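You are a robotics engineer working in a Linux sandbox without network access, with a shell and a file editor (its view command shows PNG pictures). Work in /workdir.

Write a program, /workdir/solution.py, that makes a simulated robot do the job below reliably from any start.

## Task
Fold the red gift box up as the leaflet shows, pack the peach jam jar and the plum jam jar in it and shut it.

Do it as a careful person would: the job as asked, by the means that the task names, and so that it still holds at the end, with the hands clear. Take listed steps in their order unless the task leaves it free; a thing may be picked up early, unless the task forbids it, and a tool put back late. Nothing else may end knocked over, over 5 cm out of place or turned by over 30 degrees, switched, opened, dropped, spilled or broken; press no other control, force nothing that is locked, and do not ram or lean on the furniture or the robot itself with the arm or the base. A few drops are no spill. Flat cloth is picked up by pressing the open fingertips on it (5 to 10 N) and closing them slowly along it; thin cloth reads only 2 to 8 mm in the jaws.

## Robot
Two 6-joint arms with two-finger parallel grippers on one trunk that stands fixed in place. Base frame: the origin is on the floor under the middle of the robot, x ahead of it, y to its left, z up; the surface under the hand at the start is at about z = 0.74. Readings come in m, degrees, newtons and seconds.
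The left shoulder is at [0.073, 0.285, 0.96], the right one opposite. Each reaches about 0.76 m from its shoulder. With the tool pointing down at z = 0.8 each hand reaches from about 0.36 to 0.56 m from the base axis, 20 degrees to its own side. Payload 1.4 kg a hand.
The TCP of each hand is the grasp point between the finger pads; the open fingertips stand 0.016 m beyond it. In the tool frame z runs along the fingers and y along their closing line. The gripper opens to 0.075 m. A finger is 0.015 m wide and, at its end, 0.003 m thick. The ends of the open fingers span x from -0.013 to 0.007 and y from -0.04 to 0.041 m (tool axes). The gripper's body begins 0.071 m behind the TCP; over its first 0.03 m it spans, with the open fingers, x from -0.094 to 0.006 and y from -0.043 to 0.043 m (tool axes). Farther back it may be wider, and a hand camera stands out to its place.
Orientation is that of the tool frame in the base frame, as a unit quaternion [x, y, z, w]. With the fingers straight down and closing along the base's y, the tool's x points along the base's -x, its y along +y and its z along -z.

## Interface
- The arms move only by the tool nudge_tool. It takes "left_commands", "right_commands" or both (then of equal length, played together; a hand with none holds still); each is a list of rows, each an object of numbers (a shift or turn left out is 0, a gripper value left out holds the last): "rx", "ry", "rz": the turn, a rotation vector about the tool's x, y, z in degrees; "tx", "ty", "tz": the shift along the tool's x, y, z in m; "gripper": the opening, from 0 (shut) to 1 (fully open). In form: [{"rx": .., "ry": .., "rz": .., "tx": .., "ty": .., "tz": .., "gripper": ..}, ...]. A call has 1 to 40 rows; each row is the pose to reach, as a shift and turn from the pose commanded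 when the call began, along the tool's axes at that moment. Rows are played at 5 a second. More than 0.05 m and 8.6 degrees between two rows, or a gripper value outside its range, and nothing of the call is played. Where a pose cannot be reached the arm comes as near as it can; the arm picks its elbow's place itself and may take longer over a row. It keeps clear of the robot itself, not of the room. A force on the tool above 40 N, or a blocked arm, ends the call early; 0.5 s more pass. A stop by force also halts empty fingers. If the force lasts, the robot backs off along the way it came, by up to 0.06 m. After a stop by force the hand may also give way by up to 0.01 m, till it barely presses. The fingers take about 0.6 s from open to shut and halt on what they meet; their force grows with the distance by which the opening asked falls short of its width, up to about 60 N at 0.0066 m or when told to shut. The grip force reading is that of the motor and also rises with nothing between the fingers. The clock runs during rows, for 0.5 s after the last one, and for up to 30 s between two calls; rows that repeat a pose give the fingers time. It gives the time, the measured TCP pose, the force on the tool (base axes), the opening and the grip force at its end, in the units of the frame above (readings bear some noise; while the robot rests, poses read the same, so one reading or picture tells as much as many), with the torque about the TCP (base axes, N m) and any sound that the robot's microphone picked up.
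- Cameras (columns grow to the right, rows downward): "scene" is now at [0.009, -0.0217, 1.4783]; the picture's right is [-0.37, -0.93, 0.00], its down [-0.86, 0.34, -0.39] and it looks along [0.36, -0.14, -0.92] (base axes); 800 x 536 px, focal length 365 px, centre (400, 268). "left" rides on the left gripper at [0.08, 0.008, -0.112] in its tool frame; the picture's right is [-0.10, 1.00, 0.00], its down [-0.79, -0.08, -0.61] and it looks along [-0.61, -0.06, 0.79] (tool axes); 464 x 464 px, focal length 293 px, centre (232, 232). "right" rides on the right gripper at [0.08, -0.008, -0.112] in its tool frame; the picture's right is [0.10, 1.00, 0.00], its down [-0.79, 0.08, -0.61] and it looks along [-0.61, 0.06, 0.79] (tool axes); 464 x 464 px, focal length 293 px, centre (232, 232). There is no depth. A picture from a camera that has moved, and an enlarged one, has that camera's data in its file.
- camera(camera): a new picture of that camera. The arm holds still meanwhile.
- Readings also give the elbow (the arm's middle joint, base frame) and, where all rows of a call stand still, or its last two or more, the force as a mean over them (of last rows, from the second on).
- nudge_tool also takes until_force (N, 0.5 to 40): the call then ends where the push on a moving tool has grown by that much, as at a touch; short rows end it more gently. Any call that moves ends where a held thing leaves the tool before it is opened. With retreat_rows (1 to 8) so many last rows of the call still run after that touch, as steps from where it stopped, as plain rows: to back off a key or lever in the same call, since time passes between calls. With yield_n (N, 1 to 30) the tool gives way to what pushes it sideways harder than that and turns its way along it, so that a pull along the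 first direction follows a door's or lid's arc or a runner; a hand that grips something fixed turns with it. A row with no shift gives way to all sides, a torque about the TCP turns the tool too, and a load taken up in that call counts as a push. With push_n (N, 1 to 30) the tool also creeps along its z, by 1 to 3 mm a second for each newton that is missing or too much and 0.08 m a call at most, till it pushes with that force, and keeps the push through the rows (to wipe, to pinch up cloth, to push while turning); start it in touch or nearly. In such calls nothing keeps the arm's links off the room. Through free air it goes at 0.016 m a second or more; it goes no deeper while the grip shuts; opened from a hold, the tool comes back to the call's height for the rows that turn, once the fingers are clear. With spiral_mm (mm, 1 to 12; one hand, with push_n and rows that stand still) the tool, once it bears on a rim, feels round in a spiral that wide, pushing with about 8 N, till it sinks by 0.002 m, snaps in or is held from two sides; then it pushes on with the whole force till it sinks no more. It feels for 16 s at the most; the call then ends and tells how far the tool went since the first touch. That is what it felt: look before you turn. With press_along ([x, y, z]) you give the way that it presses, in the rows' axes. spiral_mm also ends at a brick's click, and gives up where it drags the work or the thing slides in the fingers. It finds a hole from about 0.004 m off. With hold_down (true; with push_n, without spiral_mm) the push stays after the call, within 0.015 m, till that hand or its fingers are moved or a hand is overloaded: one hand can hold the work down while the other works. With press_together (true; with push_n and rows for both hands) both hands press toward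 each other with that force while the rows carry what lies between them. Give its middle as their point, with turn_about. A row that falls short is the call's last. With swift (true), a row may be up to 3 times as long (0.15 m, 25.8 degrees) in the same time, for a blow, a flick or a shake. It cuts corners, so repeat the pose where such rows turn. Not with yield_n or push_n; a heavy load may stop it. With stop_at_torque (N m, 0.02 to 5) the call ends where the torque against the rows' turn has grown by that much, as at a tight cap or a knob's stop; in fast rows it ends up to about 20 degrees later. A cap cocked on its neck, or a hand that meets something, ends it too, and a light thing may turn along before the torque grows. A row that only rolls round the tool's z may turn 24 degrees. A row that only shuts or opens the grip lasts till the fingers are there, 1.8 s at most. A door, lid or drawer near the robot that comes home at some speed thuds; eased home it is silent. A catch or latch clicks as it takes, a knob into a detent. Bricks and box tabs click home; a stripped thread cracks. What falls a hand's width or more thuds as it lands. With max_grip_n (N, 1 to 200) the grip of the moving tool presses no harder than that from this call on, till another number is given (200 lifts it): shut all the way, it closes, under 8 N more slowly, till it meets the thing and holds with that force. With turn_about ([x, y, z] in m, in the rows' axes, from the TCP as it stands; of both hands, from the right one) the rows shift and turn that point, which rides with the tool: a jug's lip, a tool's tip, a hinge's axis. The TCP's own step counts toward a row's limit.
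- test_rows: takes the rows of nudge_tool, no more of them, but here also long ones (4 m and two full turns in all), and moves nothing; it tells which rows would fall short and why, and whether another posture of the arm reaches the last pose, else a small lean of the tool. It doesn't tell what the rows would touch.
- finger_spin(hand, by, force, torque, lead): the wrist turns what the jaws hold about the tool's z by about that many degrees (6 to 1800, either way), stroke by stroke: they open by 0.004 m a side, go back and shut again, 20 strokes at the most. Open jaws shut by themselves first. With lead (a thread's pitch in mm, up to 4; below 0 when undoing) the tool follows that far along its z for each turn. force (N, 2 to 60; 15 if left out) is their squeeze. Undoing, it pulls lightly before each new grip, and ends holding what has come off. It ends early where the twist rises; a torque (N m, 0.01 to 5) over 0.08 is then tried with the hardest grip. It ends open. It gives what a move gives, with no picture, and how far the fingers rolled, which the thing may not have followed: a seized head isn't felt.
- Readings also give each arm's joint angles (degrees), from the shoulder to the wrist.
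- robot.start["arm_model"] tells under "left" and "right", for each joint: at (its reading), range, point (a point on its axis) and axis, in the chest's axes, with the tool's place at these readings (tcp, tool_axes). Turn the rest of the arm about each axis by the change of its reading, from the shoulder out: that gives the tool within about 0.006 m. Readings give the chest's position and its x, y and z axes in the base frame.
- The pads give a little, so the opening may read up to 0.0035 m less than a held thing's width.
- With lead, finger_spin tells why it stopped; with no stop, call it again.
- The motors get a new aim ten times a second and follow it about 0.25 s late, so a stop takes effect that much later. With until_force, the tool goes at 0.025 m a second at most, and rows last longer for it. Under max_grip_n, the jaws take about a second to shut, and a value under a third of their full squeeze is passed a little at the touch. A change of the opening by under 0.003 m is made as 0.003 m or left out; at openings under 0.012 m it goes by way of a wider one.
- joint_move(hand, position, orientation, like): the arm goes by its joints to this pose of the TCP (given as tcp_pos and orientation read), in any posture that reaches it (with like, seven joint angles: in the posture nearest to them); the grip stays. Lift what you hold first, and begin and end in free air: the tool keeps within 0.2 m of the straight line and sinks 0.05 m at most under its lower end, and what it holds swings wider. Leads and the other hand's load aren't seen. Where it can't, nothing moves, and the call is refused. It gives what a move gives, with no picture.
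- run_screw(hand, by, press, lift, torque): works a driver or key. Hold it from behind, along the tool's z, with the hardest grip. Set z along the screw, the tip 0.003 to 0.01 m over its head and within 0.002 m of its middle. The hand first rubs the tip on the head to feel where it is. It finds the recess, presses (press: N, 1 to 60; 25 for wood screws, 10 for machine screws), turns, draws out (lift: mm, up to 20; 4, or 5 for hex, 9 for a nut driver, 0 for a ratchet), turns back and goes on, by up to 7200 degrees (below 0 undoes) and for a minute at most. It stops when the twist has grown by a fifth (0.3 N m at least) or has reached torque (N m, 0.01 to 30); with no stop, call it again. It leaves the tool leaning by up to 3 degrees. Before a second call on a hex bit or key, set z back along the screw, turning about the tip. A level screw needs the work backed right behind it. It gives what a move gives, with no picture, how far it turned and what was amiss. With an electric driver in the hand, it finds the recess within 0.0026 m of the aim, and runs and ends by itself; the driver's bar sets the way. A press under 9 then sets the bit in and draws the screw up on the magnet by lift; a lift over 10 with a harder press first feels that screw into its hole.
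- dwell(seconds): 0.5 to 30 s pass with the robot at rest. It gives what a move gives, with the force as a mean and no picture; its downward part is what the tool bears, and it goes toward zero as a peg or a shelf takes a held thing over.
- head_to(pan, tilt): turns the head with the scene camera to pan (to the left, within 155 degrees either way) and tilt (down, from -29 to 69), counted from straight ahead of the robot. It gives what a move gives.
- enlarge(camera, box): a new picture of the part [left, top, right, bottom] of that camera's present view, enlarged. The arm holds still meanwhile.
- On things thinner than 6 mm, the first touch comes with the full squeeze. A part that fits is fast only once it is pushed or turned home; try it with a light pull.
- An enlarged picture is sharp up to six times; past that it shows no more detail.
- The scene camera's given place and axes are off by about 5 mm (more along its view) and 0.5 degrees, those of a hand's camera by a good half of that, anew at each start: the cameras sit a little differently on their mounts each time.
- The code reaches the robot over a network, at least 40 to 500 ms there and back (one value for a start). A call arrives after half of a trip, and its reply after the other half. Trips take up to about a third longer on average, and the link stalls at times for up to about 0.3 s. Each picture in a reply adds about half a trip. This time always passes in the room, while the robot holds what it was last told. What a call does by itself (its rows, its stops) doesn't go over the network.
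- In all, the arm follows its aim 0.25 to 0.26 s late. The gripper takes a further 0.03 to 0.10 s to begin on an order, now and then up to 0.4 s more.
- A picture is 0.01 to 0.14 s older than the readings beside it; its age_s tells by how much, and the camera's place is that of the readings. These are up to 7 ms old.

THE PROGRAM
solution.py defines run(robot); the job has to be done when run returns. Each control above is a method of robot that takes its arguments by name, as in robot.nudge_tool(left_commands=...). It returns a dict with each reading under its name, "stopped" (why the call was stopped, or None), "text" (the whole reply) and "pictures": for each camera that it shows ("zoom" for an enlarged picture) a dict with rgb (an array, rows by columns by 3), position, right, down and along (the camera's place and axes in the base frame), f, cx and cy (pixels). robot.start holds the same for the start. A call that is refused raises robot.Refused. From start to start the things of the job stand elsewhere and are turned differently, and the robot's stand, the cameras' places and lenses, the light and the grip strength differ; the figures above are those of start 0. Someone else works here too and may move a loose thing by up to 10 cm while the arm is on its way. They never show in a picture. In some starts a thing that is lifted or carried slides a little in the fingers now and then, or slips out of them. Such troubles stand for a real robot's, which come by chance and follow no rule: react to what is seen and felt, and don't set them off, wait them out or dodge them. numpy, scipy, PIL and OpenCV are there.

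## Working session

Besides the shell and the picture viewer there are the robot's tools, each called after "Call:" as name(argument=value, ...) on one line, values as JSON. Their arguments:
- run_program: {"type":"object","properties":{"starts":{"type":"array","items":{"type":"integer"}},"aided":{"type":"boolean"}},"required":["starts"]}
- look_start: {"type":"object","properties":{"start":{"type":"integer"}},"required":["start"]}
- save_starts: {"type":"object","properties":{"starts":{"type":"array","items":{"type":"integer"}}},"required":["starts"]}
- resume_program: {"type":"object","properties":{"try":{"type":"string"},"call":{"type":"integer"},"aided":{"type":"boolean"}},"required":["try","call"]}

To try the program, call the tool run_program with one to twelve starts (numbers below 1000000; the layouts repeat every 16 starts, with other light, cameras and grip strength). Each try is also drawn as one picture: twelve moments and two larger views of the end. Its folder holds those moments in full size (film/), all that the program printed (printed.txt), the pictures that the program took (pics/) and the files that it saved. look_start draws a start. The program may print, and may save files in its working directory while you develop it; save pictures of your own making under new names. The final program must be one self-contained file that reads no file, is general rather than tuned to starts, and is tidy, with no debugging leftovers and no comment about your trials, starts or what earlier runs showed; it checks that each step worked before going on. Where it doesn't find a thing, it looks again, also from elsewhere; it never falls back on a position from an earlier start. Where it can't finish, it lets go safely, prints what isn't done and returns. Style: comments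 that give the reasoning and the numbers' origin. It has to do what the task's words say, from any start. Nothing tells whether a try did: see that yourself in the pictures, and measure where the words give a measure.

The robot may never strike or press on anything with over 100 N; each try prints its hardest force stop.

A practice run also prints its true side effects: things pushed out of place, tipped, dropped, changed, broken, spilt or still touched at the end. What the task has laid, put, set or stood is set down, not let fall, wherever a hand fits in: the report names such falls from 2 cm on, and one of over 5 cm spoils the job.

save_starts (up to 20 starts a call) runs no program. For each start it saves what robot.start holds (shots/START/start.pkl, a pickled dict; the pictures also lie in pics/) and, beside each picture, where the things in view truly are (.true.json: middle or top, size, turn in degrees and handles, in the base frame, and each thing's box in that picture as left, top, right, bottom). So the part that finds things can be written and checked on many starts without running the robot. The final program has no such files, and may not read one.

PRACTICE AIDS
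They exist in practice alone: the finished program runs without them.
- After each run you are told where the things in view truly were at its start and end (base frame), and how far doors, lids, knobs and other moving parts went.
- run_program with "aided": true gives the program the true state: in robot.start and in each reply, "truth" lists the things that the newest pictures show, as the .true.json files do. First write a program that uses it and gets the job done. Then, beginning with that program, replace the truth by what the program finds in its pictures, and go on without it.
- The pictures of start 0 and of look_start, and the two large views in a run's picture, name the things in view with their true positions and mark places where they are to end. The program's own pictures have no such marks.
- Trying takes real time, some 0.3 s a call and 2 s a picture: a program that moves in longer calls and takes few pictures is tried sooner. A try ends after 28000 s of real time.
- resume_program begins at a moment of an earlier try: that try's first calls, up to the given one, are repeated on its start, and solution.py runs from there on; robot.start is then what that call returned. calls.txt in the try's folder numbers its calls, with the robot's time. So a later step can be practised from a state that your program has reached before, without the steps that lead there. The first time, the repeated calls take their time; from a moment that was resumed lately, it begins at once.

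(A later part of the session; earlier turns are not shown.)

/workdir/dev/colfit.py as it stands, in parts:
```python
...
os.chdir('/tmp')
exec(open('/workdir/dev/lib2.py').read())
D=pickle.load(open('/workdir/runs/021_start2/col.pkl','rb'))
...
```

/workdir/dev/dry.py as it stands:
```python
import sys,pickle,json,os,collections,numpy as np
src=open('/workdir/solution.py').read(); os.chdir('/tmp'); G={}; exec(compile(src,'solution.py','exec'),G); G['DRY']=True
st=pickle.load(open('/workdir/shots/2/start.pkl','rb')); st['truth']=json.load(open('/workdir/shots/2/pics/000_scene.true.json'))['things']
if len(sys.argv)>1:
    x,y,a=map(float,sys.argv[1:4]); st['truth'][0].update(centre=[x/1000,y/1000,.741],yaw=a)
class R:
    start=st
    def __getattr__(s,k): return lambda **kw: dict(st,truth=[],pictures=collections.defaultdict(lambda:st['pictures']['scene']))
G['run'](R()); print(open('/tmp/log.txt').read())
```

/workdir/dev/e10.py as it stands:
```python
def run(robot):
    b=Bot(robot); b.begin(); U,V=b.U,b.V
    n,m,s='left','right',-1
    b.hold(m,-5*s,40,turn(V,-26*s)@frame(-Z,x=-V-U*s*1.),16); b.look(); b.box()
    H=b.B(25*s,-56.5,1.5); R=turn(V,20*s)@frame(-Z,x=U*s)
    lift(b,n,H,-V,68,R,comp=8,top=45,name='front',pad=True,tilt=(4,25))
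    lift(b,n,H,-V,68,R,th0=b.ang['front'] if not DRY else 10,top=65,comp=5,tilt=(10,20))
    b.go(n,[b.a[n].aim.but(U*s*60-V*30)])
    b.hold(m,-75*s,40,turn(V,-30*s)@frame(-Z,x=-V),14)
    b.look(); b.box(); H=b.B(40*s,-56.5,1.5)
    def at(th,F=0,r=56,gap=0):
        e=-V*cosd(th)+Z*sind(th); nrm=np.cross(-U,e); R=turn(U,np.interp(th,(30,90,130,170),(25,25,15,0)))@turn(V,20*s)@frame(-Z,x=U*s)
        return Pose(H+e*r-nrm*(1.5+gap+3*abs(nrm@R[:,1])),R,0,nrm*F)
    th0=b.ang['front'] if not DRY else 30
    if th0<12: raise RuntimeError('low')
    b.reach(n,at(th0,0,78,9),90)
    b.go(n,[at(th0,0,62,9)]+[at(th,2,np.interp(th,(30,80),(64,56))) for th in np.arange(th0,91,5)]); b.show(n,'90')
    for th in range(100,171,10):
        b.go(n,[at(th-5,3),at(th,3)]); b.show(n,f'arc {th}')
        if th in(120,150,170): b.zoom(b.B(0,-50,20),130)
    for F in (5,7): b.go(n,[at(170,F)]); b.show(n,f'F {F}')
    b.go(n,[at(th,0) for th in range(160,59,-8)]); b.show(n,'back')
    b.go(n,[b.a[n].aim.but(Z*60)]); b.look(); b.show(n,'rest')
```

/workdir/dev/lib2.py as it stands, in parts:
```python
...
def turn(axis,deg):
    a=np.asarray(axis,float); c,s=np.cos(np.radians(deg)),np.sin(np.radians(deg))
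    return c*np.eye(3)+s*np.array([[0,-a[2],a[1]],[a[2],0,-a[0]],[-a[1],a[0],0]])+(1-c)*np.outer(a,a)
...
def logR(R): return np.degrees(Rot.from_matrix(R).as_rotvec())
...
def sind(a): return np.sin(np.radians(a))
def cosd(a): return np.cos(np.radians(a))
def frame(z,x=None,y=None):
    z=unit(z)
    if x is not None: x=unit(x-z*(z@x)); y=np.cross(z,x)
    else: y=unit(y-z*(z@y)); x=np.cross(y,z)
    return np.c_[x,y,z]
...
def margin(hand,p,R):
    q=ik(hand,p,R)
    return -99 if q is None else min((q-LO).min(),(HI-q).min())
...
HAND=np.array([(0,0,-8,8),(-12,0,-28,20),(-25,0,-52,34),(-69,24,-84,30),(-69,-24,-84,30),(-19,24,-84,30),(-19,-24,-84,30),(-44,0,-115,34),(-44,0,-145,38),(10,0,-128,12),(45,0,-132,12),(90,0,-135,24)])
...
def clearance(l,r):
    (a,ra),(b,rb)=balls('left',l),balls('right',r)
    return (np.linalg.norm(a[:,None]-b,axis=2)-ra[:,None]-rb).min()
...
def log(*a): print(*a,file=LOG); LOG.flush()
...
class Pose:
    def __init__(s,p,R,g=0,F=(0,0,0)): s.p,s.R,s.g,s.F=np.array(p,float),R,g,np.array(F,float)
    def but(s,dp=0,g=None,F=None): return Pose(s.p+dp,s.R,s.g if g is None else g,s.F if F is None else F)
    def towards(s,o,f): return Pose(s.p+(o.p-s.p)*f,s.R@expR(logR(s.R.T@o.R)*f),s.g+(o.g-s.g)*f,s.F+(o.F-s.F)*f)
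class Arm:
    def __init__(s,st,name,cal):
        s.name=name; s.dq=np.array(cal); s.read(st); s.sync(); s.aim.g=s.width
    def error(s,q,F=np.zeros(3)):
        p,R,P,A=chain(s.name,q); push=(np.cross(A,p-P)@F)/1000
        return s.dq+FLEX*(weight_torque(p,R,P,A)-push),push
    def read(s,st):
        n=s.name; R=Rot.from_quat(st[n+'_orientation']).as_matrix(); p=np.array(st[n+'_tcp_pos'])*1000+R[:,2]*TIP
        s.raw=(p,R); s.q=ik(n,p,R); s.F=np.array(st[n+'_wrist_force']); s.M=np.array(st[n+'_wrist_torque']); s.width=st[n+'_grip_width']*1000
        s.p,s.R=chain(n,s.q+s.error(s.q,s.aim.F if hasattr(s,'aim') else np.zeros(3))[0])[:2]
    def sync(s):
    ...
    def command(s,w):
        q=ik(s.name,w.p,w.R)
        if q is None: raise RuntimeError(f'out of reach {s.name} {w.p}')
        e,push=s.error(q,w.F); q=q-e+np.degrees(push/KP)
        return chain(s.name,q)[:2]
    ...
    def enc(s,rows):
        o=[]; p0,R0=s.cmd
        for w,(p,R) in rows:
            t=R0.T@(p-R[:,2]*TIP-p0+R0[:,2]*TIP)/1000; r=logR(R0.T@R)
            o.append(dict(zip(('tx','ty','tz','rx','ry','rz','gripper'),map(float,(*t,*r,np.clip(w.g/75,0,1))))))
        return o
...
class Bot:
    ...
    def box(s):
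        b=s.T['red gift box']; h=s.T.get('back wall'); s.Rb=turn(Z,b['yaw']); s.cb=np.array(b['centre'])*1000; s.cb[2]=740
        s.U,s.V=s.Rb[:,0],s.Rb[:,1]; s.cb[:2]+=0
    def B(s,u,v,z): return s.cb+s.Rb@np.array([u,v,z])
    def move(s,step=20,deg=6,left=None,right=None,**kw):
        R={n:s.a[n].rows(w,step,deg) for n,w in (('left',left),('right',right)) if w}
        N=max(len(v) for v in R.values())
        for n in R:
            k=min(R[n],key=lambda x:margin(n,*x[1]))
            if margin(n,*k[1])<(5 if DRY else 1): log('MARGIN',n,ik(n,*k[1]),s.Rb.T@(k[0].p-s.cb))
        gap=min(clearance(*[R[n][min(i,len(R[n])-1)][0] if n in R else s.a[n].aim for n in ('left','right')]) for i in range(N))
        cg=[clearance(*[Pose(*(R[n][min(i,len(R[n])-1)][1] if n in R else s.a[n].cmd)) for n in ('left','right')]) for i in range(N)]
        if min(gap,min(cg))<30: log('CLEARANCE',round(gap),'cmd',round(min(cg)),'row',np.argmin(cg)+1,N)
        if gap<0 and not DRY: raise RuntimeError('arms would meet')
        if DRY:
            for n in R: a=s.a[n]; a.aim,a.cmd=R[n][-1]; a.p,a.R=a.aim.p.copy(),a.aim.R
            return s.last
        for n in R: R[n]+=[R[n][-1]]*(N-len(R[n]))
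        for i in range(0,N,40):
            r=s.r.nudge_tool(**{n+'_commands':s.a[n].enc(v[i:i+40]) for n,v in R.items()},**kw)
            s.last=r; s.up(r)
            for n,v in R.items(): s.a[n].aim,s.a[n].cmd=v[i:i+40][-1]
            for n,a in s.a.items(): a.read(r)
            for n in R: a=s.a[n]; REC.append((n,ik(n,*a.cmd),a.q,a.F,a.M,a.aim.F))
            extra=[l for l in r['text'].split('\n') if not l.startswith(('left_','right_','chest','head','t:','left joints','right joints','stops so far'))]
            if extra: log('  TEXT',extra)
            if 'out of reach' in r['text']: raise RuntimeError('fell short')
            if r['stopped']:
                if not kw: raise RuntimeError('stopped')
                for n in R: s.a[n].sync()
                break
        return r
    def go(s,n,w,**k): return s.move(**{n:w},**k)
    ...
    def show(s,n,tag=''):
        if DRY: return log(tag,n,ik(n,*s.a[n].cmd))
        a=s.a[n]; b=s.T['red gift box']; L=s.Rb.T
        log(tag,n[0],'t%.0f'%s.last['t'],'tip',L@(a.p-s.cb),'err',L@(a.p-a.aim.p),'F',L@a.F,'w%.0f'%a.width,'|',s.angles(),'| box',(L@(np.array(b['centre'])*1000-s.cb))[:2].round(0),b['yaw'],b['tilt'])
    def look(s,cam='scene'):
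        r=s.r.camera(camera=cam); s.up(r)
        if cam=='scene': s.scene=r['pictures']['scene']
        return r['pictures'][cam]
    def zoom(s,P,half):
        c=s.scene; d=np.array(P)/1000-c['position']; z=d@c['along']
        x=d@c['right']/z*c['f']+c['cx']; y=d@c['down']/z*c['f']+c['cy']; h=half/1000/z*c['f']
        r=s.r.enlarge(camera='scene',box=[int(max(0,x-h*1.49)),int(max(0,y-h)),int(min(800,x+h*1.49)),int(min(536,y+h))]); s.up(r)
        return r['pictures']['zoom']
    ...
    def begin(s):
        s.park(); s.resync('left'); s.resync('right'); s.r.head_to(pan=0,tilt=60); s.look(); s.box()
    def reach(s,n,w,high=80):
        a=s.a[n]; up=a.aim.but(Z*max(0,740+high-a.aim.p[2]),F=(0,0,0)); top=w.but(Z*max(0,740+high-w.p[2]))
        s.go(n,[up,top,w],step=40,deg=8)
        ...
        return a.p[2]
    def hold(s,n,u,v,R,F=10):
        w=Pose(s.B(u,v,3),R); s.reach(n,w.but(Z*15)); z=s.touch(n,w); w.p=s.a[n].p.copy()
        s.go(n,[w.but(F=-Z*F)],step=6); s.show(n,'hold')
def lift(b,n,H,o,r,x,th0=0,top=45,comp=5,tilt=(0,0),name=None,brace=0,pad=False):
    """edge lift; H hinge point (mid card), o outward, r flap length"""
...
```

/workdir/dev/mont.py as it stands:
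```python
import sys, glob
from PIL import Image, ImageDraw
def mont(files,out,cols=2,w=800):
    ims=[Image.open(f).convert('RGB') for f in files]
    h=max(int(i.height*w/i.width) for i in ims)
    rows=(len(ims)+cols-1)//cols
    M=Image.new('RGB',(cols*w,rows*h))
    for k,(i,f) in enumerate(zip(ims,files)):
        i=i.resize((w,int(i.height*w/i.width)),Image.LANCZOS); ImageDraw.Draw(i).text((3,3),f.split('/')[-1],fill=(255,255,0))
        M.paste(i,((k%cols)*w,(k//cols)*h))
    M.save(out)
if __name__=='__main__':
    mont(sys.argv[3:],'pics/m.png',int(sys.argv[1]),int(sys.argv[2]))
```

```bash
cd /workdir; python3 - <<'E'
s=open('dev/lib2.py').read()
s=s.replace("def __init__(s,p,R,g=0,F=(0,0,0)): s.p,s.R,s.g,s.F=np.array(p,float),R,g,np.array(F,float)","def __init__(s,p,R,g=0,F=(0,0,0),at=(0,0,0)): s.p,s.R,s.g,s.F,s.at=np.array(p,float),R,g,np.array(F,float),np.array(at,float)")
s=s.replace("s.F if F is None else F)","s.F if F is None else F,s.at)").replace("s.F+(o.F-s.F)*f)","s.F+(o.F-s.F)*f,s.at+(o.at-s.at)*f)")
s=s.replace("def error(s,q,F=np.zeros(3)):","def error(s,q,F=np.zeros(3),at=np.zeros(3)):").replace("push=(np.cross(A,p-P)@F)/1000","push=(np.cross(A,p+R@at-P)@F)/1000")
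s=s.replace("s.error(s.q,s.aim.F if hasattr(s,'aim') else np.zeros(3))","s.error(s.q,*((s.aim.F,s.aim.at) if hasattr(s,'aim') else ()))").replace("s.error(q,w.F)","s.error(q,w.F,w.at)")
s=s.replace("                if not kw: raise RuntimeError('stopped')","                if 'until_force' not in kw: raise RuntimeError('stopped')")
s+='''def span(b,n,H,o,r,R0,top=35,N=15,grip=7,name=None,gap=2.5,z0=0):
    """one-hand lift. H hinge (z=1.5), o outward, R0 upright with y along +-o"""
    ax=np.cross(o,Z); a=b.a[n]; sy=np.sign(R0[:,1]@o); d=75-gap-r; A=H-o*(d+3)+Z*1.5
    def at(th,F,g=0,share=1,w=None,z=0):
        E=H+(o*cosd(th)+Z*sind(th))*r-np.cross(ax,o*cosd(th)+Z*sind(th))*1.5; L=np.linalg.norm(E-A); t=np.degrees(np.arcsin((E-A)[2]/L))
        R=turn(ax,t)@R0; w=w or L-3; e=R[:,1]*sy
        return Pose(A+e*(w/2+3)+Z*z,R,g,-Z*F,(0,-sy*(w/2+3)*share,0))
    b.reach(n,at(0,0,75,0,75,15),70); b.go(n,[at(0,0,75,0,75,4),at(0,2,75,0,75,-1)],step=2); b.show(n,'touch')
    b.go(n,[at(0,N,75,.3,75)],step=5); b.show(n,'pressed'); log('  tilt',logR(a.R@R0.T)@ax)
    b.go(n,[at(0,N,0,.5)]*5,max_grip_n=grip); b.show(n,'gripped'); log('  tilt',logR(a.R@R0.T)@ax,b.last[n+'_grip_force'])
    for th in np.r_[0,np.arange(5,top+1,5)]:
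        b.go(n,[at(th,N)],deg=2); b.show(n,f'th {th}'); log('  tilt %.1f aim %.1f'%(logR(a.R@R0.T)@ax,logR(a.aim.R@R0.T)@ax),b.last[n+'_grip_force'])
        if not DRY and a.width<r-8: break
    b.go(n,[a.aim.but(g=75)]*3,max_grip_n=200); b.go(n,[a.aim.but(F=(0,0,0)),a.aim.but(-a.aim.R[:,2]*40,F=(0,0,0))],step=8); b.show(n,'off')
'''
open('dev/lib2.py','w').write(s)
s=open('dev/e10.py').read()
i=s.index("    b.hold(m,-5*s"); j=s.index("    b.go(n,[b.a[n].aim.but(U*s*60")
s=s[:i]+"    span(b,n,b.B(30*s,-56.5,1.5),-V,68,frame(-Z,x=U*s),top=45)\n"+s[j:]
s=s.replace("if th0<12","if th0<9")
open('dev/e10.py','w').write(s)
E
cat dev/lib2.py dev/e10.py > solution.py; python3 dev/dry.py | cut -c1-150 | grep -v "arc\|tilt" | head -40
```

```text
Traceback (most recent call last):
  File "/workdir/dev/dry.py", line 9, in <module>
    G['run'](R()); print(open('/tmp/log.txt').read())
    ~~~~~~~~^^^^^
  File "solution.py", line 233, in run
    span(b,n,b.B(30*s,-56.5,1.5),-V,68,frame(-Z,x=U*s),top=45)
    ~~~~^^^^^^^^^^^^^^^^^^^^^^^^^^^^^^^^^^^^^^^^^^^^^^^^^^^^^^
  File "solution.py", line 227, in span
    b.go(n,[at(th,N)],deg=2); b.show(n,f'th {th}'); log('  tilt %.1f aim %.1f'%(logR(a.R@R0.T)@ax,logR(a.aim.R@R0.T)@ax),b.last[n+'_grip_force'])
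    ~~~~^^^^^^^^^^^^^^^^^^^^
  File "solution.py", line 140, in go
    def go(s,n,w,**k): return s.move(**{n:w},**k)
                              ~~~~~~^^^^^^^^^^^^^
  File "solution.py", line 113, in move
    R={n:s.a[n].rows(w,step,deg) for n,w in (('left',left),('right',right)) if w}
         ~~~~~~~~~~~^^^^^^^^^^^^
  File "solution.py", line 83, in rows
    c1=s.command(w); n=int(max(1,np.ceil(np.linalg.norm(c1[0]-c[0])/step),np.ceil(np.linalg.norm(logR(c[1].T@c1[1]))/deg)))
  File "solution.py", line 77, in command
    if q is None: raise RuntimeError(f'out of reach {s.name} {w.p}')
                  ^^^^^^^^^^^^^^^^^^^^^^^^^^^^^^^^^^^^^^^^^^^^^^^^^^
RuntimeError: out of reach left [328.  -23.3 761.9]
```

```bash
cd /workdir; sed -i "s/n,m,s='left','right',-1/n,m,s='right','left',1/; s/top=45/top=30/; s/if th0<9/if th0<7/" dev/e10.py
cat dev/lib2.py dev/e10.py > solution.py; python3 dev/dry.py | cut -c1-150 | grep -v "arc\|tilt" | head -40
```

```text
touch right [ 46.8  37.5 110.4  29.7  91.6 -42.1]
pressed right [ 46.8  40.6 112.1  28.3  88.1 -41.9]
gripped right [ 46.7  40.8 111.9  28.9  87.6 -42.1]
th 0 right [ 46.7  40.9 112.1  30.1  86.3 -42.1]
th 5 right [ 45.   42.6 107.9  34.4  83.8 -44.1]
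th 10 right [ 43.4  44.7 103.4  38.8  81.5 -46.2]
th 15 right [ 41.8  47.2  98.6  43.2  79.4 -48.4]
th 20 right [ 40.3  50.1  93.3  47.7  77.4 -50.7]
th 25 right [ 38.9  53.4  87.6  52.4  75.5 -53.2]
th 30 right [ 37.6  57.1  81.3  57.3  73.8 -55.7]
off right [ 36.1  52.3  72.1  74.2  74.8 -55.5]
touch left [23.6 60.9 71.5 36.9 60.8 20.5]
hold left [23.6 65.3 73.9 37.3 68.3 18.9]
90 right [ 43.3  11.6 139.9  -7.4  94.9 -51.1]
F 5 right [ 28.4  37.8 106.8  24.4  74.4 -58.9]
F 7 right [ 28.4  38.4 107.1  24.2  74.8 -59. ]
back right [ 47.5  10.6 144.6  -8.1  95.5 -47.3]
rest right [ 47.5  -0.7 138.5   9.2  95.5 -47.3]
```

Call:
run_program(starts=[2], aided=true)

```text
start 2: the program crashed; ended at 34 s after 18 calls; force stops 0; side effects: jam box is still touched; picture: runs/023_start2/film.png
truly, at the start (base frame, m): red gift box middle [0.408, -0.059, 0.741], turned -94.0 degrees; peach jam jar middle [0.488, 0.273, 0.761], turned -65.0 degrees; red gift box inside top [0.412, -0.059, 0.743], turned -94.0 degrees; plum jam jar middle [0.243, -0.339, 0.761], turned -74.0 degrees; red gift box right front ear middle [0.312, -0.168, 0.741], turned to -0.0 degrees (shut 90.0, open 0.0); red gift box right wall top middle [0.397, -0.223, 0.741], turned to 0.0 degrees (shut 90.0, open 0.0); red gift box right inner wall middle [0.395, -0.26, 0.741], turned to 0.0 degrees (shut 90.0, open 0.0); red gift box right outer wall middle [0.4, -0.186, 0.741], turned to -0.0 degrees (shut 90.0, open 0.0); red gift box right back ear middle [0.489, -0.179, 0.741], turned to 0.0 degrees (shut 90.0, open 0.0); red gift box front wall middle [0.318, -0.053, 0.741], turned to 0.0 degrees (shut 90.0, open 0.0); red gift box back wall middle [0.498, -0.064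, 0.741], turned to -0.0 degrees (shut 90.0, open 0.0); red gift box right lid wing middle [0.58, -0.177, 0.741], turned to 0.0 degrees (shut 90.0, open 0.0); red gift box left front ear middle [0.326, 0.062, 0.741], turned to -0.0 degrees (shut 90.0, open 0.0); red gift box lid middle [0.587, -0.07, 0.741], turned to -0.0 degrees (shut 90.0, open 0.0); red gift box left outer wall middle [0.416, 0.069, 0.741], turned to -0.0 degrees (shut 90.0, open 0.0); red gift box left back ear middle [0.504, 0.051, 0.741], turned to 0.0 degrees (shut 90.0, open 0.0)
truly, at the end (base frame, m): red gift box middle [0.409, -0.059, 0.741], turned -94.0 degrees; peach jam jar middle [0.488, 0.273, 0.761], turned -65.0 degrees; red gift box inside top [0.413, -0.059, 0.743], turned -94.0 degrees; plum jam jar middle [0.243, -0.339, 0.761], turned -74.0 degrees; red gift box left back ear middle [0.505, 0.051, 0.742], turned to 0.0 degrees (shut 90.0, open 0.0); red gift box left outer wall middle [0.417, 0.069, 0.742], turned to 0.0 degrees (shut 90.0, open 0.0); red gift box right front ear middle [0.313, -0.168, 0.742], turned to 0.0 degrees (shut 90.0, open 0.0); red gift box left wall top middle [0.419, 0.106, 0.742], turned to -0.0 degrees (shut 90.0, open 0.0); red gift box back wall middle [0.5, -0.064, 0.741], turned to 0.0 degrees (shut 90.0, open 0.0); red gift box front wall middle [0.319, -0.053, 0.742], turned to 0.0 degrees (shut 90.0, open 0.0); red gift box left inner wall middle [0.422, 0.142, 0.742], turned to -0.0 degrees (shut 90.0, open 0.0); red gift box left front ear middle [0.327, 0.062, 0.742], turned to 0.0 degrees (shut 90.0, open 0.0); red gift box right outer wall middle [0.401, -0.186, 0.742], turned to 0.0 degrees (shut 90.0, open 0.0); red gift box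 left lid wing middle [0.595, 0.037, 0.742], turned to 0.0 degrees (shut 90.0, open 0.0); red gift box right wall top middle [0.399, -0.223, 0.742], turned to -0.0 degrees (shut 90.0, open 0.0); red gift box lid middle [0.588, -0.07, 0.742], turned to 0.0 degrees (shut 90.0, open 0.0)
truly, parts that move: red gift box right front ear turns from 90 (shut) to 0 (open) degrees: -0 at the start, -0 to -0 on the way, 0 at the end; red gift box right wall top turns from 90 (shut) to 0 (open) degrees: 0 at the start, 0 to 0 on the way, -0 at the end; red gift box right inner wall turns from 90 (shut) to 0 (open) degrees: 0 at the start, 0 to 0 on the way, -0 at the end; red gift box right outer wall turns from 90 (shut) to 0 (open) degrees: -0 at the start, -0 to -0 on the way, 0 at the end; red gift box right back ear turns from 90 (shut) to 0 (open) degrees: 0 at the start, 0 to 0 on the way, 0 at the end; red gift box front wall turns from 90 (shut) to 0 (open) degrees: 0 at the start, -0.2 to 0 on the way, 0 at the end; red gift box back wall turns from 90 (shut) to 0 (open) degrees: -0 at the start, -0 to -0 on the way, 0 at the end; red gift box right lid wing turns from 90 (shut) to 0 (open) degrees: 0 at the start, 0 to 0 on the way, 0 at the end
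Traceback (most recent call last):
  File "solution.py", line 241, in run
    if th0<7: raise RuntimeError('low')
              ^^^^^^^^^^^^^^^^^^^^^^^^^
RuntimeError: low
```

```bash
cd /workdir; cut -c1-200 $(ls -d runs/* | tail -1)/log.txt
```

```text
resync left [0.1 0.7 1.1] 4.0
resync right [ 0.3 -0.1 -0.6] 4.7
touch r t13 tip [ 28.8 -89.4   5.2] err [-1.2  0.1  4.8] F [-0.6  0.3  5.6] w75 |  | box [0. 0.] -94.0 0
pressed r t15 tip [ 26.4 -89.5   5.3] err [-3.6 -0.   3.9] F [ 0.3  3.  16.3] w75 |  | box [0. 0.] -94.0 0
  tilt -1.3910930095447962
gripped r t16 tip [ 27.4 -95.7   4.1] err [-2.6 -7.5  2.6] F [-0.4 -0.6 17.1] w55 |  | box [0. 0.] -94.0 0
  tilt 0.04550158179562761 4.8
th 0 r t18 tip [ 26.5 -95.6   4.2] err [-3.5 -7.4  2.7] F [-1.4  1.2 16.4] w52 |  | box [0. 0.] -94.0 0
  tilt 0.1 aim -2.3 3.9
off r t22 tip [ 31.6 -91.4  39.3] err [ 1.6 -1.5 -2.1] F [ 0.   0.9 -0.6] w75 |  | box [-0.  1.] -94.0 0
touch l t31 tip [-76.   39.9   3.1] err [-1.  -0.1  2.1] F [-0.7  1.4  0.9] w0 |  | box [-0.  1.] -94.0 0
hold l t34 tip [-76.1  41.9   3.8] err [-0.1  2.   0.7] F [-0.1  0.7 16.4] w0 |  | box [-0.  1.] -94.0 0
```

```bash
cd /workdir; ls runs/023_start2/film; python3 dev/mont.py 3 500 runs/023_start2/film/*0[4-9]*
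```

```text
00_0s.png
01_6s.png
02_6s.png
03_6s.png
04_13s.png
05_18s.png
06_18s.png
07_24s.png
08_31s.png
09_34s.png
10_34s.png
11_34s.png
```

View /workdir/pics/m.png

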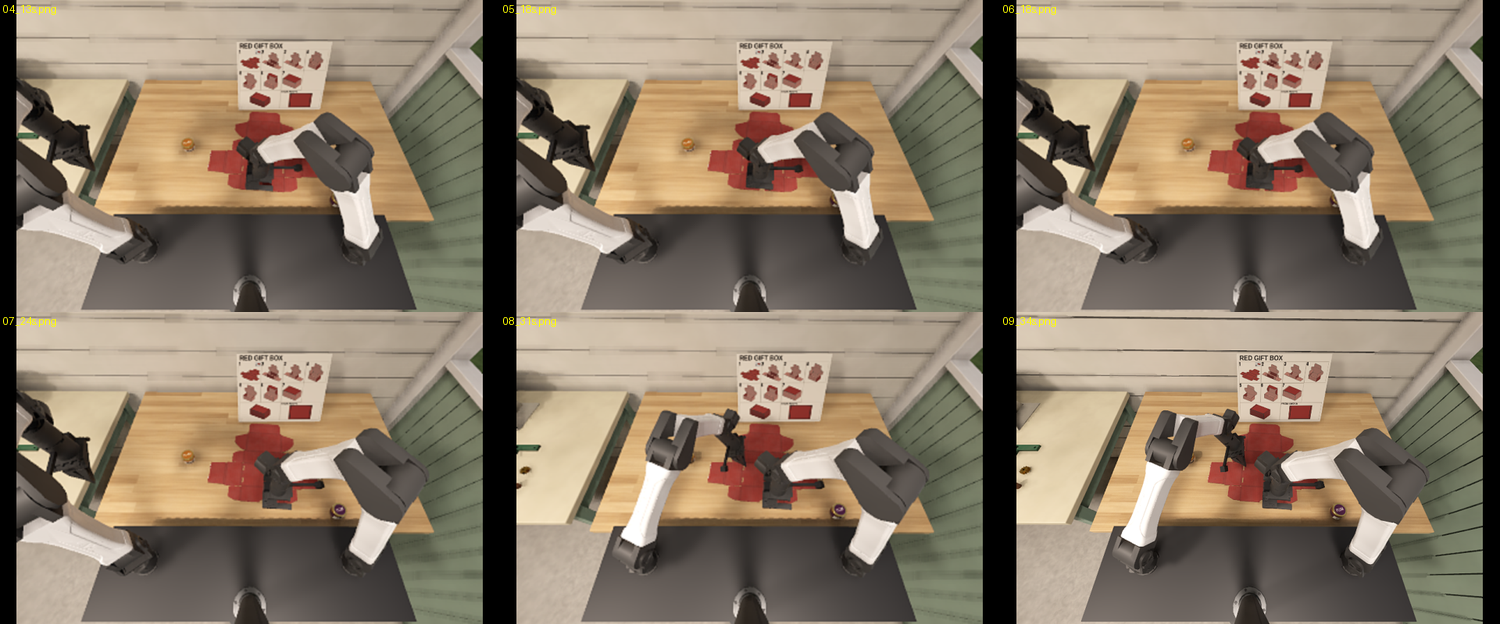

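```bash
cd /workdir; python3 - <<'E'
s=open('dev/lib2.py').read()
s=s.replace("b.show(n,'touch')\n    b.go(n,[at(0,N,75,.3,75)],step=5); b.show(n,'pressed');","b.show(n,'touch'); b.look(n)\n    b.go(n,[at(0,N,75,.5,75)],step=5); b.show(n,'pressed'); b.look(n);")
s=s.replace("b.show(n,'gripped');","b.look(n); b.show(n,'gripped');").replace("b.go(n,[at(th,N)],deg=2); b.show","b.go(n,[at(th,N)],deg=2); th%10==0 and b.look(n); b.show")
s=s.replace("b.go(n,[at(0,N,0,.5)]*5,max_grip_n=grip)","b.go(n,[at(0,N,0,.6)]*5,max_grip_n=grip)")
open('dev/lib2.py','w').write(s)
E
sed -i "s/top=30/top=30,gap=5.5/" dev/e10.py; sed -i "s/^    b.go(n,\[b.a\[n\].aim.but(U\*s\*60/    b.look()\n    if b.ang['front']<7 and not DRY: return\n&/" dev/e10.py
cat dev/lib2.py dev/e10.py > solution.py; python3 dev/dry.py | cut -c1-150 | grep -i "margin\|clear\|error"
```

```text
(no output)
```

Call:
run_program(starts=[2], aided=true)

```text
start 2: the program ran to its end; ended at 63 s after 50 calls; force stops 0; side effects: jam box is still touched; picture: runs/024_start2/film.png
truly, at the start (base frame, m): red gift box middle [0.408, -0.059, 0.741], turned -94.0 degrees; peach jam jar middle [0.488, 0.273, 0.761], turned -65.0 degrees; red gift box inside top [0.412, -0.059, 0.743], turned -94.0 degrees; plum jam jar middle [0.243, -0.339, 0.761], turned -74.0 degrees; red gift box right front ear middle [0.312, -0.168, 0.741], turned to -0.0 degrees (shut 90.0, open 0.0); red gift box right wall top middle [0.397, -0.223, 0.741], turned to 0.0 degrees (shut 90.0, open 0.0); red gift box right inner wall middle [0.395, -0.26, 0.741], turned to 0.0 degrees (shut 90.0, open 0.0); red gift box right outer wall middle [0.4, -0.186, 0.741], turned to -0.0 degrees (shut 90.0, open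 0.0); red gift box right back ear middle [0.489, -0.179, 0.741], turned to 0.0 degrees (shut 90.0, open 0.0); red gift box front wall middle [0.318, -0.053, 0.741], turned to 0.0 degrees (shut 90.0, open 0.0); red gift box back wall middle [0.498, -0.064, 0.741], turned to -0.0 degrees (shut 90.0, open 0.0); red gift box right lid wing middle [0.58, -0.177, 0.741], turned to 0.0 degrees (shut 90.0, open 0.0); red gift box left front ear middle [0.326, 0.062, 0.741], turned to -0.0 degrees (shut 90.0, open 0.0); red gift box lid middle [0.587, -0.07, 0.741], turned to -0.0 degrees (shut 90.0, open 0.0); red gift box left outer wall middle [0.416, 0.069, 0.741], turned to -0.0 degrees (shut 90.0, open 0.0); red gift box left back ear middle [0.504, 0.051, 0.741], turned to 0.0 degrees (shut 90.0, open 0.0)
truly, at the end (base frame, m): red gift box middle [0.452, -0.066, 0.741], turned -71.0 degrees; peach jam jar middle [0.488, 0.273, 0.761], turned -65.0 degrees; red gift box inside top [0.456, -0.064, 0.743], turned -71.0 degrees; plum jam jar middle [0.243, -0.339, 0.761], turned -74.0 degrees; red gift box left back ear middle [0.499, 0.072, 0.742], turned to 0.2 degrees (shut 90.0, open 0.0); red gift box left outer wall middle [0.411, 0.055, 0.742], turned to 0.2 degrees (shut 90.0, open 0.0); red gift box left wall top middle [0.398, 0.09, 0.742], turned to -0.0 degrees (shut 90.0, open 0.0); red gift box back wall middle [0.538, -0.036, 0.741], turned to 0.0 degrees (shut 90.0, open 0.0); red gift box front wall middle [0.367, -0.095, 0.748], turned to 11.3 degrees (shut 90.0, open 0.0); red gift box left inner wall middle [0.387, 0.125, 0.742], turned to -0.0 degrees (shut 90.0, open 0.0); red gift box left front ear middle [0.331, 0.015, 0.748], turned to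 0.0 degrees (shut 90.0, open 0.0); red gift box left lid wing middle [0.587, 0.094, 0.742], turned to 0.2 degrees (shut 90.0, open 0.0); red gift box lid middle [0.622, -0.008, 0.742], turned to 0.0 degrees (shut 90.0, open 0.0); red gift box right front ear middle [0.405, -0.203, 0.748], turned to 0.0 degrees (shut 90.0, open 0.0); red gift box right back ear middle [0.573, -0.146, 0.742], turned to 0.0 degrees (shut 90.0, open 0.0); red gift box right outer wall middle [0.493, -0.186, 0.742], turned to -0.0 degrees (shut 90.0, open 0.0)
truly, parts that move: red gift box right front ear turns from 90 (shut) to 0 (open) degrees: -0 at the start, -0 to -0 on the way, 0 at the end; red gift box right wall top turns from 90 (shut) to 0 (open) degrees: 0 at the start, 0 to 0 on the way, 0 at the end; red gift box right inner wall turns from 90 (shut) to 0 (open) degrees: 0 at the start, 0 to 0 on the way, -0 at the end; red gift box right outer wall turns from 90 (shut) to 0 (open) degrees: -0 at the start, -0 to -0 on the way, -0 at the end; red gift box right back ear turns from 90 (shut) to 0 (open) degrees: 0 at the start, 0 to 0 on the way, 0 at the end; red gift box front wall turns from 90 (shut) to 0 (open) degrees: 0 at the start, 0 to 30.6 on the way, 11.3 at the end; red gift box back wall turns from 90 (shut) to 0 (open) degrees: -0 at the start, -0 to 3.1 on the way, 0 at the end; red gift box right lid wing turns from 90 (shut) to 0 (open) degrees: 0 at the start, 0 to 0 on the way, 0 at the end
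```

```bash
cd /workdir; d=$(ls -d runs/* | tail -1); cut -c1-200 $d/log.txt;  python3 dev/mont.py 4 400 $(ls $d/pics/*right.png | tail -n +2)
```

```text
resync left [-0.2  1.1  1.4] 4.0
resync right [ 0.5 -0.1  0.1] 4.8
touch r t13 tip [ 30.3 -92.9   2.4] err [ 0.3 -0.4  2.1] F [ 0.  -0.6  2.7] w75 |  | box [0. 0.] -94.0 0
pressed r t15 tip [ 27.9 -92.7   2.9] err [-2.1 -0.2  1.6] F [-0.5  1.7 14.9] w75 |  | box [0. 0.] -94.0 0
  tilt -2.05933430521245
gripped r t17 tip [ 28.8 -91.7   2.7] err [-1.2 -1.9  1.3] F [ 0.6 -1.  16.6] w71 |  | box [ 0. -1.] -94.0 0
  tilt -2.0778200725535245 10.5
th 0 r t18 tip [ 27.6 -91.8   2.8] err [-2.4 -2.1  1.3] F [-0.4  0.6 15.8] w71 |  | box [ 0. -1.] -94.0 0
  tilt -2.1 aim -2.4 10.9
th 5 r t19 tip [ 28.9 -91.5   5.1] err [-1.1 -1.8  0.6] F [-0.3 -1.1 14. ] w71 | front=4 | box [ 0. -1.] -94.0 0
  tilt 2.2 aim 2.3 9.6
th 10 r t20 tip [ 29.3 -91.2   8.3] err [-0.7 -1.9  0.7] F [ 0.7 -1.2 14.9] w71 | front=9 | box [ 0. -1.] -94.0 0
  tilt 6.7 aim 7.0 9.2
th 15 r t21 tip [ 29.8 -90.8  10.9] err [-0.2 -2.1  0.3] F [ 0.9 -2.4 14.5] w71 | front=14 | box [ 0. -1.] -94.0 0
  tilt 10.9 aim 11.7 8.1
th 20 r t22 tip [ 30.5 -90.4  14.1] err [ 0.5 -2.5  0.5] F [ 2.2 -2.5 15.3] w71 | front=19 | box [ 0. -1.] -94.0 0
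  tilt 16.2 aim 16.5 6.5
th 25 r t23 tip [ 30.9 -89.7  16.9] err [ 0.9 -2.9  0.5] F [ 1.5 -3.2 15.5] w70 | front=24 | box [ 0. -1.] -94.0 0
  tilt 20.9 aim 21.2 4.9
th 30 r t25 tip [ 28.8 -81.9  14. ] err [-1.2  3.5 -5.2] F [-0.5  0.8 12.4] w42 | front=8 | box [-1. -1.] -94.0 0
  tilt 24.9 aim 25.9 0.1
off r t30 tip [ 29.3 -69.6  52.8] err [-0.7 -1.7 -2.5] F [-2.   0.9 -0.2] w75 | front=8 | box [-1. -1.] -94.0 0
touch l t38 tip [-76.7  39.4   3. ] err [-1.7 -0.6  2. ] F [-0.9  0.9  2.9] w0 | front=8 | box [-1. -1.] -94.0 0
hold l t41 tip [-76.3  41.2   3.8] err [0.4 1.7 0.9] F [ 0.1 -1.1 14.2] w0 | front=8 | box [-1. -1.] -94.0 0
90 r t48 tip [ 70.7 -90.4  36.9] err [ 30.7 -27.4 -20.4] F [ 2.8 -4.5 -1.5] w0 | back=3 front=27 outerL=1 | box [ 8. 21.] -83.0 3
arc 100 r t49 tip [ 77.9 -79.2  35.7] err [ 37.9 -28.4 -21.6] F [ 5.7 -6.5 -0.8] w0 | back=2 front=29 outerL=1 | box [ 8. 29.] -79.0 2
arc 110 r t50 tip [ 82.  -71.8  33.2] err [ 42.  -30.8 -22.2] F [ 5.2 -5.5 -0.5] w0 | front=31 | box [ 9. 34.] -76.0 1
arc 120 r t51 tip [ 82.8 -65.5  30.8] err [ 42.8 -34.  -21. ] F [ 5.3 -5.6  0.8] w0 | front=30 | box [ 6. 39.] -74.0 0
arc 130 r t52 tip [ 85.2 -64.7  25.5] err [ 45.2 -41.7 -21. ] F [ 6.4 -6.2  1.9] w0 | front=25 | box [ 6. 41.] -73.0 0
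arc 140 r t53 tip [ 87.2 -64.4  18.5] err [ 47.2 -48.9 -21.3] F [ 5.4 -4.9  1.5] w0 | front=18 | box [ 6. 42.] -73.0 0
arc 150 r t54 tip [ 88.2 -62.2  12.7] err [ 48.2 -52.9 -19.1] F [ 6.1 -6.7  2.3] w0 | front=13 | box [ 5. 44.] -72.0 0
arc 160 r t55 tip [ 88.1 -64.4   5.5] err [ 48.1 -59.7 -17.4] F [ 5.3 -6.6  2.7] w0 | front=7 | box [ 5. 44.] -71.0 0
arc 170 r t56 tip [ 88.1 -63.7   1.2] err [ 48.1 -62.  -12. ] F [ 5.5 -8.1  2.6] w0 | front=3 | box [ 5. 45.] -71.0 0
F 5 r t57 tip [ 88.2 -63.9   1.3] err [ 48.2 -62.2 -12. ] F [ 5.3 -8.3  6.4] w0 | front=3 | box [ 5. 45.] -71.0 0
F 7 r t58 tip [ 89.  -63.8   1.5] err [ 49.  -62.1 -11.7] F [ 3.7 -5.7  6.9] w0 | front=3 | box [ 5. 45.] -71.0 0
back r t61 tip [ 41.  -85.6  49.1] err [ 1.  -0.5 -0.7] F [-0.9  1.2 -0.1] w0 | front=11 | box [ 5. 45.] -71.0 0
rest r t63 tip [ 41.5 -85.8 107.7] err [ 1.5 -0.7 -2.1] F [ 0.4  0.  -1. ] w0 | front=11 | box [ 5. 45.] -71.0 0
```

View /workdir/pics/m.png

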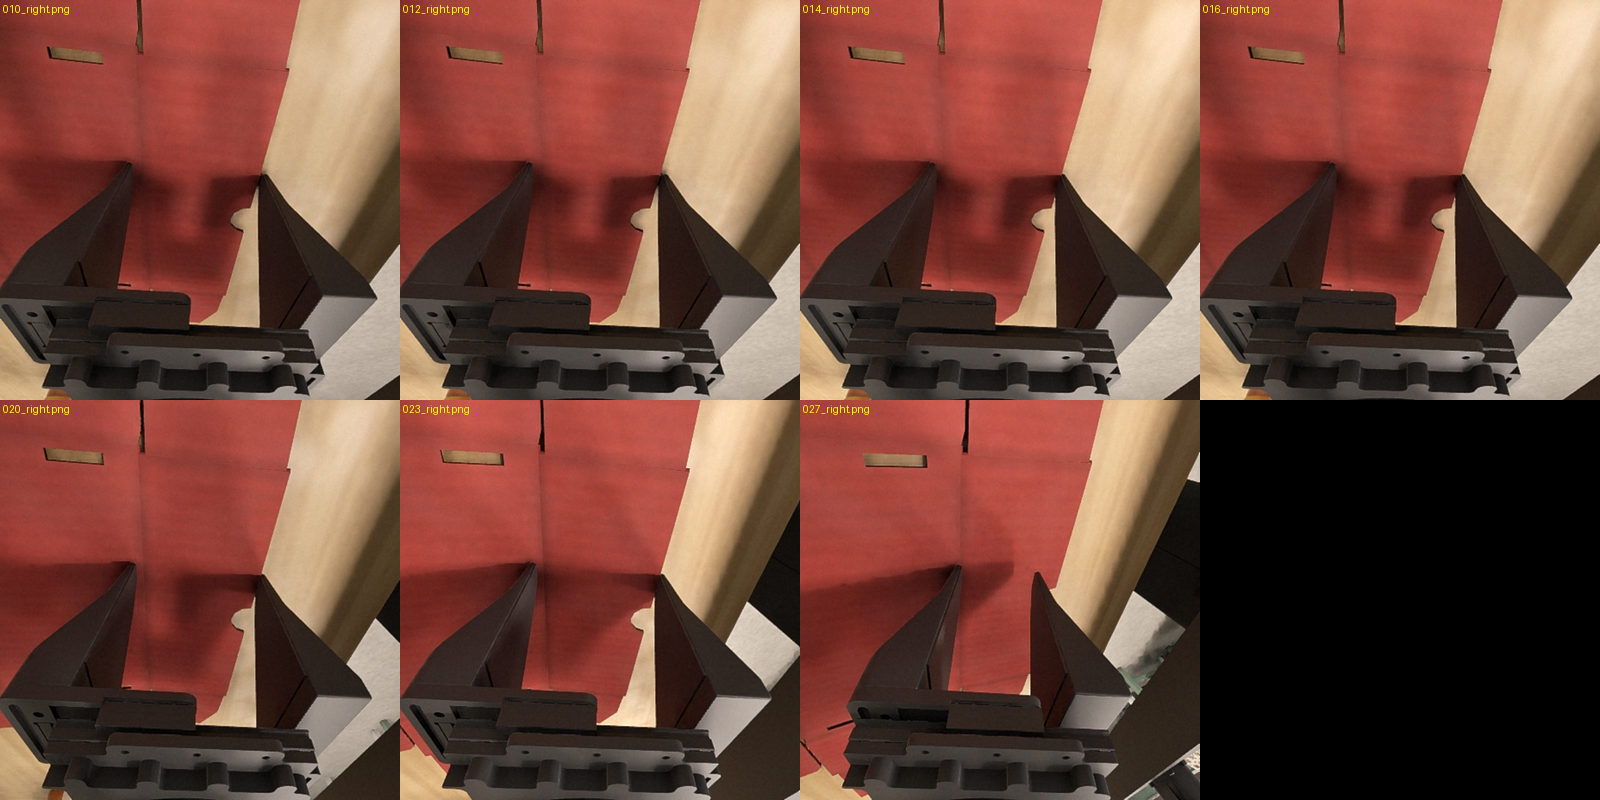

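```bash
cd /workdir
python3 - <<'E'
s=open('dev/lib2.py').read()
s=s[:s.index("def span(")]+'''def span(b,n,H,o,r,R0,top=30,N=16,grip=10,d=2,th0=0):
    """one-hand lift. H hinge (z=1.5), o outward, R0 upright with y along +-o"""
    ax=np.cross(o,Z); a=b.a[n]; sy=np.sign(R0[:,1]@o); A=H-o*(d+3)+Z*1.5
    def at(t,F,g,share,w,z=0):
        R=turn(ax,t)@R0
        return Pose(A+R[:,1]*sy*(w/2+3)+Z*z,R,g,-Z*F,(0,-sy*(w/2+3)*share,0))
    t0=-2.2 if th0<3 else 0; w=r*cosd(th0)+d
    b.reach(n,at(t0,0,75,0,75,15+r*sind(th0)),70); b.go(n,[at(t0,0,75,0,75,4),at(t0,2,75,0,75,-1)],step=3)
    b.go(n,[at(t0,N,75,.5,75)],step=5); b.show(n,'pressed')
    b.go(n,[at(t0,N,0,.6,w)]*5,max_grip_n=grip); b.show(n,'gripped %.1f'%(0 if DRY else b.last[n+'_grip_force']))
    for k,t in enumerate(np.arange(0,top+1,5)):
        b.go(n,[at(t,N,0,1,w if DRY else a.width)],deg=2,max_grip_n=grip+k%2*.1); b.show(n,'t %d %.1f'%(t,0 if DRY else b.last[n+'_grip_force']))
        if not DRY and a.width<w-12: break
    b.go(n,[a.aim.but(g=75)]*3,max_grip_n=200); b.go(n,[a.aim.but(F=(0,0,0)),a.aim.but(-a.aim.R[:,2]*40,F=(0,0,0))],step=8); b.show(n,'off')
def feasible(b,n,W):
    if min(margin(n,w.p,w.R) for w in W)<6: return False
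    if DRY: return True
    return 'every row' in b.r.test_rows(**{n+'_commands':b.a[n].enc([(w,b.a[n].command(w)) for w in W])})['text']
'''
s=s.replace("def hold(s,n,u,v,R,F=10):\n        w=Pose(s.B(u,v,3),R);","def hold(s,n,u,v,R,F=10,g=0):\n        w=Pose(s.B(u,v,3),R,g);")
open('dev/lib2.py','w').write(s)
open('dev/e10.py','w').write('''def run(robot):
    b=Bot(robot); b.begin(); U,V=b.U,b.V
    n,m,s='right','left',1
    for k in range(2):
        span(b,n,b.B(30*s,-56.5,1.5),-V,68,frame(-Z,x=U*s),th0=b.ang['front'])
    b.go(n,[b.a[n].aim.but(U*s*60-V*30)])
    if b.ang['front']<9 and not DRY: return
    b.hold(m,-105*s,12,turn(V,-15*s)@frame(-Z,x=-U*s),16,75)
    b.look(); b.box(); H=b.B(35*s,-56.5,1.5); th0=b.ang['front'] if not DRY else 15
    def at(th,al,F=0,gap=0,deep=11):
        e=-V*cosd(th)+Z*sind(th); nrm=np.cross(-U,e); al=np.interp(th,(100,170),(al,0)); R=turn(U,al)@turn(V,15*s)@frame(-Z,x=U*s)
        f=V*sind(al)-Z*cosd(al); fn=V*cosd(al)+Z*sind(al); E=H+e*68-nrm*1.5
        p=E+f*deep-fn*(4+gap) if al<90-th else E-e*deep-nrm*(gap+3*abs(nrm@fn))
        return Pose(p,R,0,nrm*F)
    for al in (45,40,35,30):
        if feasible(b,n,[at(th0,al,0,10).but(Z*50),at(th0,al,0,10),at(40,al,2),at(70,al,2)]): break
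    log('alpha',al)
    b.reach(n,at(th0,al,0,10),70)
    for a0,a1 in ((th0,35),(35,60),(60,90)):
        b.go(n,[at(th,al,2.5) for th in np.arange(a0,a1+1,3)]); b.show(n,f'{a1}')
    for th in range(100,171,10):
        if not DRY and b.ang['front']<60: return
        b.go(n,[at(th-5,al,4),at(th,al,4)]); b.show(n,f'arc {th}')
        if th in(120,150,170): b.zoom(b.B(0,-50,20),130)
    for F in (7,10): b.go(n,[at(170,al,F)]); b.show(n,f'F {F}')
    b.go(n,[at(th,al) for th in range(160,59,-8)]); b.show(n,'back')
    b.go(n,[b.a[n].aim.but(Z*60)]); b.look(); b.show(n,'rest')
''')
E
cat dev/lib2.py dev/e10.py > solution.py; python3 dev/dry.py | cut -c1-150 | grep -i "margin\|clear\|error\|alpha"
```

```text
MARGIN right [ 34.8  56.7  62.5  84.1  72.3 -58. ] [ 30.  -64.4  70. ]
CLEARANCE 4 cmd -3 row 16 18
CLEARANCE 14 cmd 13 row 3 3
CLEARANCE 13 cmd 11 row 7 7
CLEARANCE 13 cmd 11 row 1 11
alpha 45
CLEARANCE 12 cmd 28 row 3 13
CLEARANCE 27 cmd 38 row 2 2
CLEARANCE 15 cmd 30 row 2 2
CLEARANCE 6 cmd 25 row 2 2
CLEARANCE 1 cmd 24 row 2 2
CLEARANCE 0 cmd 21 row 2 2
CLEARANCE -7 cmd 20 row 2 2
CLEARANCE -7 cmd 22 row 1 1
CLEARANCE -7 cmd 20 row 1 1
CLEARANCE -4 cmd 19 row 2 14
```

```bash
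cd /workdir; sed -i "s/b.hold(m,-105\*s,12,turn(V,-15\*s)/b.hold(m,-125*s,12,turn(V,-22*s)/; s/turn(V,15\*s)@frame(-Z,x=U\*s)/turn(V,20*s)@frame(-Z,x=U*s)/" dev/e10.py
cat dev/lib2.py dev/e10.py > solution.py; python3 dev/dry.py | cut -c1-150 | grep -i "margin\|clear\|error\|alpha"
```

```text
MARGIN right [ 34.8  56.7  62.5  84.1  72.3 -58. ] [ 30.  -64.4  70. ]
CLEARANCE 36 cmd 29 row 16 18
alpha 45
```

Call:
run_program(starts=[2], aided=true)

```text
start 2: the program ran to its end; ended at 45 s after 28 calls; force stops 0; side effects: none; picture: runs/025_start2/film.png
truly, at the start (base frame, m): red gift box middle [0.408, -0.059, 0.741], turned -94.0 degrees; peach jam jar middle [0.488, 0.273, 0.761], turned -65.0 degrees; red gift box inside top [0.412, -0.059, 0.743], turned -94.0 degrees; plum jam jar middle [0.243, -0.339, 0.761], turned -74.0 degrees; red gift box right front ear middle [0.312, -0.168, 0.741], turned to -0.0 degrees (shut 90.0, open 0.0); red gift box right wall top middle [0.397, -0.223, 0.741], turned to 0.0 degrees (shut 90.0, open 0.0); red gift box right inner wall middle [0.395, -0.26, 0.741], turned to 0.0 degrees (shut 90.0, open 0.0); red gift box right outer wall middle [0.4, -0.186, 0.741], turned to -0.0 degrees (shut 90.0, open 0.0); red gift box right back ear middle [0.489, -0.179, 0.741], turned to 0.0 degrees (shut 90.0, open 0.0); red gift box front wall middle [0.318, -0.053, 0.741], turned to 0.0 degrees (shut 90.0, open 0.0); red gift box back wall middle [0.498, -0.064, 0.741], turned to -0.0 degrees (shut 90.0, open 0.0); red gift box right lid wing middle [0.58, -0.177, 0.741], turned to 0.0 degrees (shut 90.0, open 0.0); red gift box left front ear middle [0.326, 0.062, 0.741], turned to -0.0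 degrees (shut 90.0, open 0.0); red gift box lid middle [0.587, -0.07, 0.741], turned to -0.0 degrees (shut 90.0, open 0.0); red gift box left outer wall middle [0.416, 0.069, 0.741], turned to -0.0 degrees (shut 90.0, open 0.0); red gift box left back ear middle [0.504, 0.051, 0.741], turned to 0.0 degrees (shut 90.0, open 0.0)
truly, at the end (base frame, m): red gift box middle [0.411, -0.058, 0.742], turned -94.0 degrees; peach jam jar middle [0.488, 0.273, 0.761], turned -65.0 degrees; red gift box inside top [0.415, -0.058, 0.743], turned -94.0 degrees; plum jam jar middle [0.243, -0.339, 0.761], turned -74.0 degrees; red gift box right front ear middle [0.315, -0.167, 0.745], turned to 0.0 degrees (shut 90.0, open 0.0); red gift box front wall middle [0.321, -0.052, 0.746], turned to 7.0 degrees (shut 90.0, open 0.0); red gift box right outer wall middle [0.403, -0.185, 0.742], turned to 0.1 degrees (shut 90.0, open 0.0); red gift box right wall top middle [0.401, -0.223, 0.742], turned to -0.0 degrees (shut 90.0, open 0.0); red gift box right inner wall middle [0.398, -0.259, 0.742], turned to -0.0 degrees (shut 90.0, open 0.0); red gift box right back ear middle [0.493, -0.178, 0.742], turned to 0.0 degrees (shut 90.0, open 0.0); red gift box left front ear middle [0.329, 0.062, 0.745], turned to 0.0 degrees (shut 90.0, open 0.0); red gift box back wall middle [0.501, -0.064, 0.742], turned to -0.0 degrees (shut 90.0, open 0.0); red gift box left outer wall middle [0.419, 0.069, 0.742], turned to 0.0 degrees (shut 90.0, open 0.0); red gift box left wall top middle [0.421, 0.107, 0.742], turned to -0.0 degrees (shut 90.0, open 0.0); red gift box left back ear middle [0.507, 0.051, 0.742], turned to 0.0 degrees (shut 90.0, open 0.0); red gift box lid middle [0.59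, -0.069, 0.741], turned to 0.0 degrees (shut 90.0, open 0.0)
truly, parts that move: red gift box right front ear turns from 90 (shut) to 0 (open) degrees: -0 at the start, -0 to -0 on the way, 0 at the end; red gift box right wall top turns from 90 (shut) to 0 (open) degrees: 0 at the start, 0 to 0 on the way, -0 at the end; red gift box right inner wall turns from 90 (shut) to 0 (open) degrees: 0 at the start, 0 to 0 on the way, -0 at the end; red gift box right outer wall turns from 90 (shut) to 0 (open) degrees: -0 at the start, -0 to 0.1 on the way, 0.1 at the end; red gift box right back ear turns from 90 (shut) to 0 (open) degrees: 0 at the start, 0 to 0 on the way, 0 at the end; red gift box front wall turns from 90 (shut) to 0 (open) degrees: 0 at the start, 0 to 23.1 on the way, 7 at the end; red gift box back wall turns from 90 (shut) to 0 (open) degrees: -0 at the start, -0 to -0 on the way, -0 at the end; red gift box right lid wing turns from 90 (shut) to 0 (open) degrees: 0 at the start, 0 to 0 on the way, 0 at the end
```

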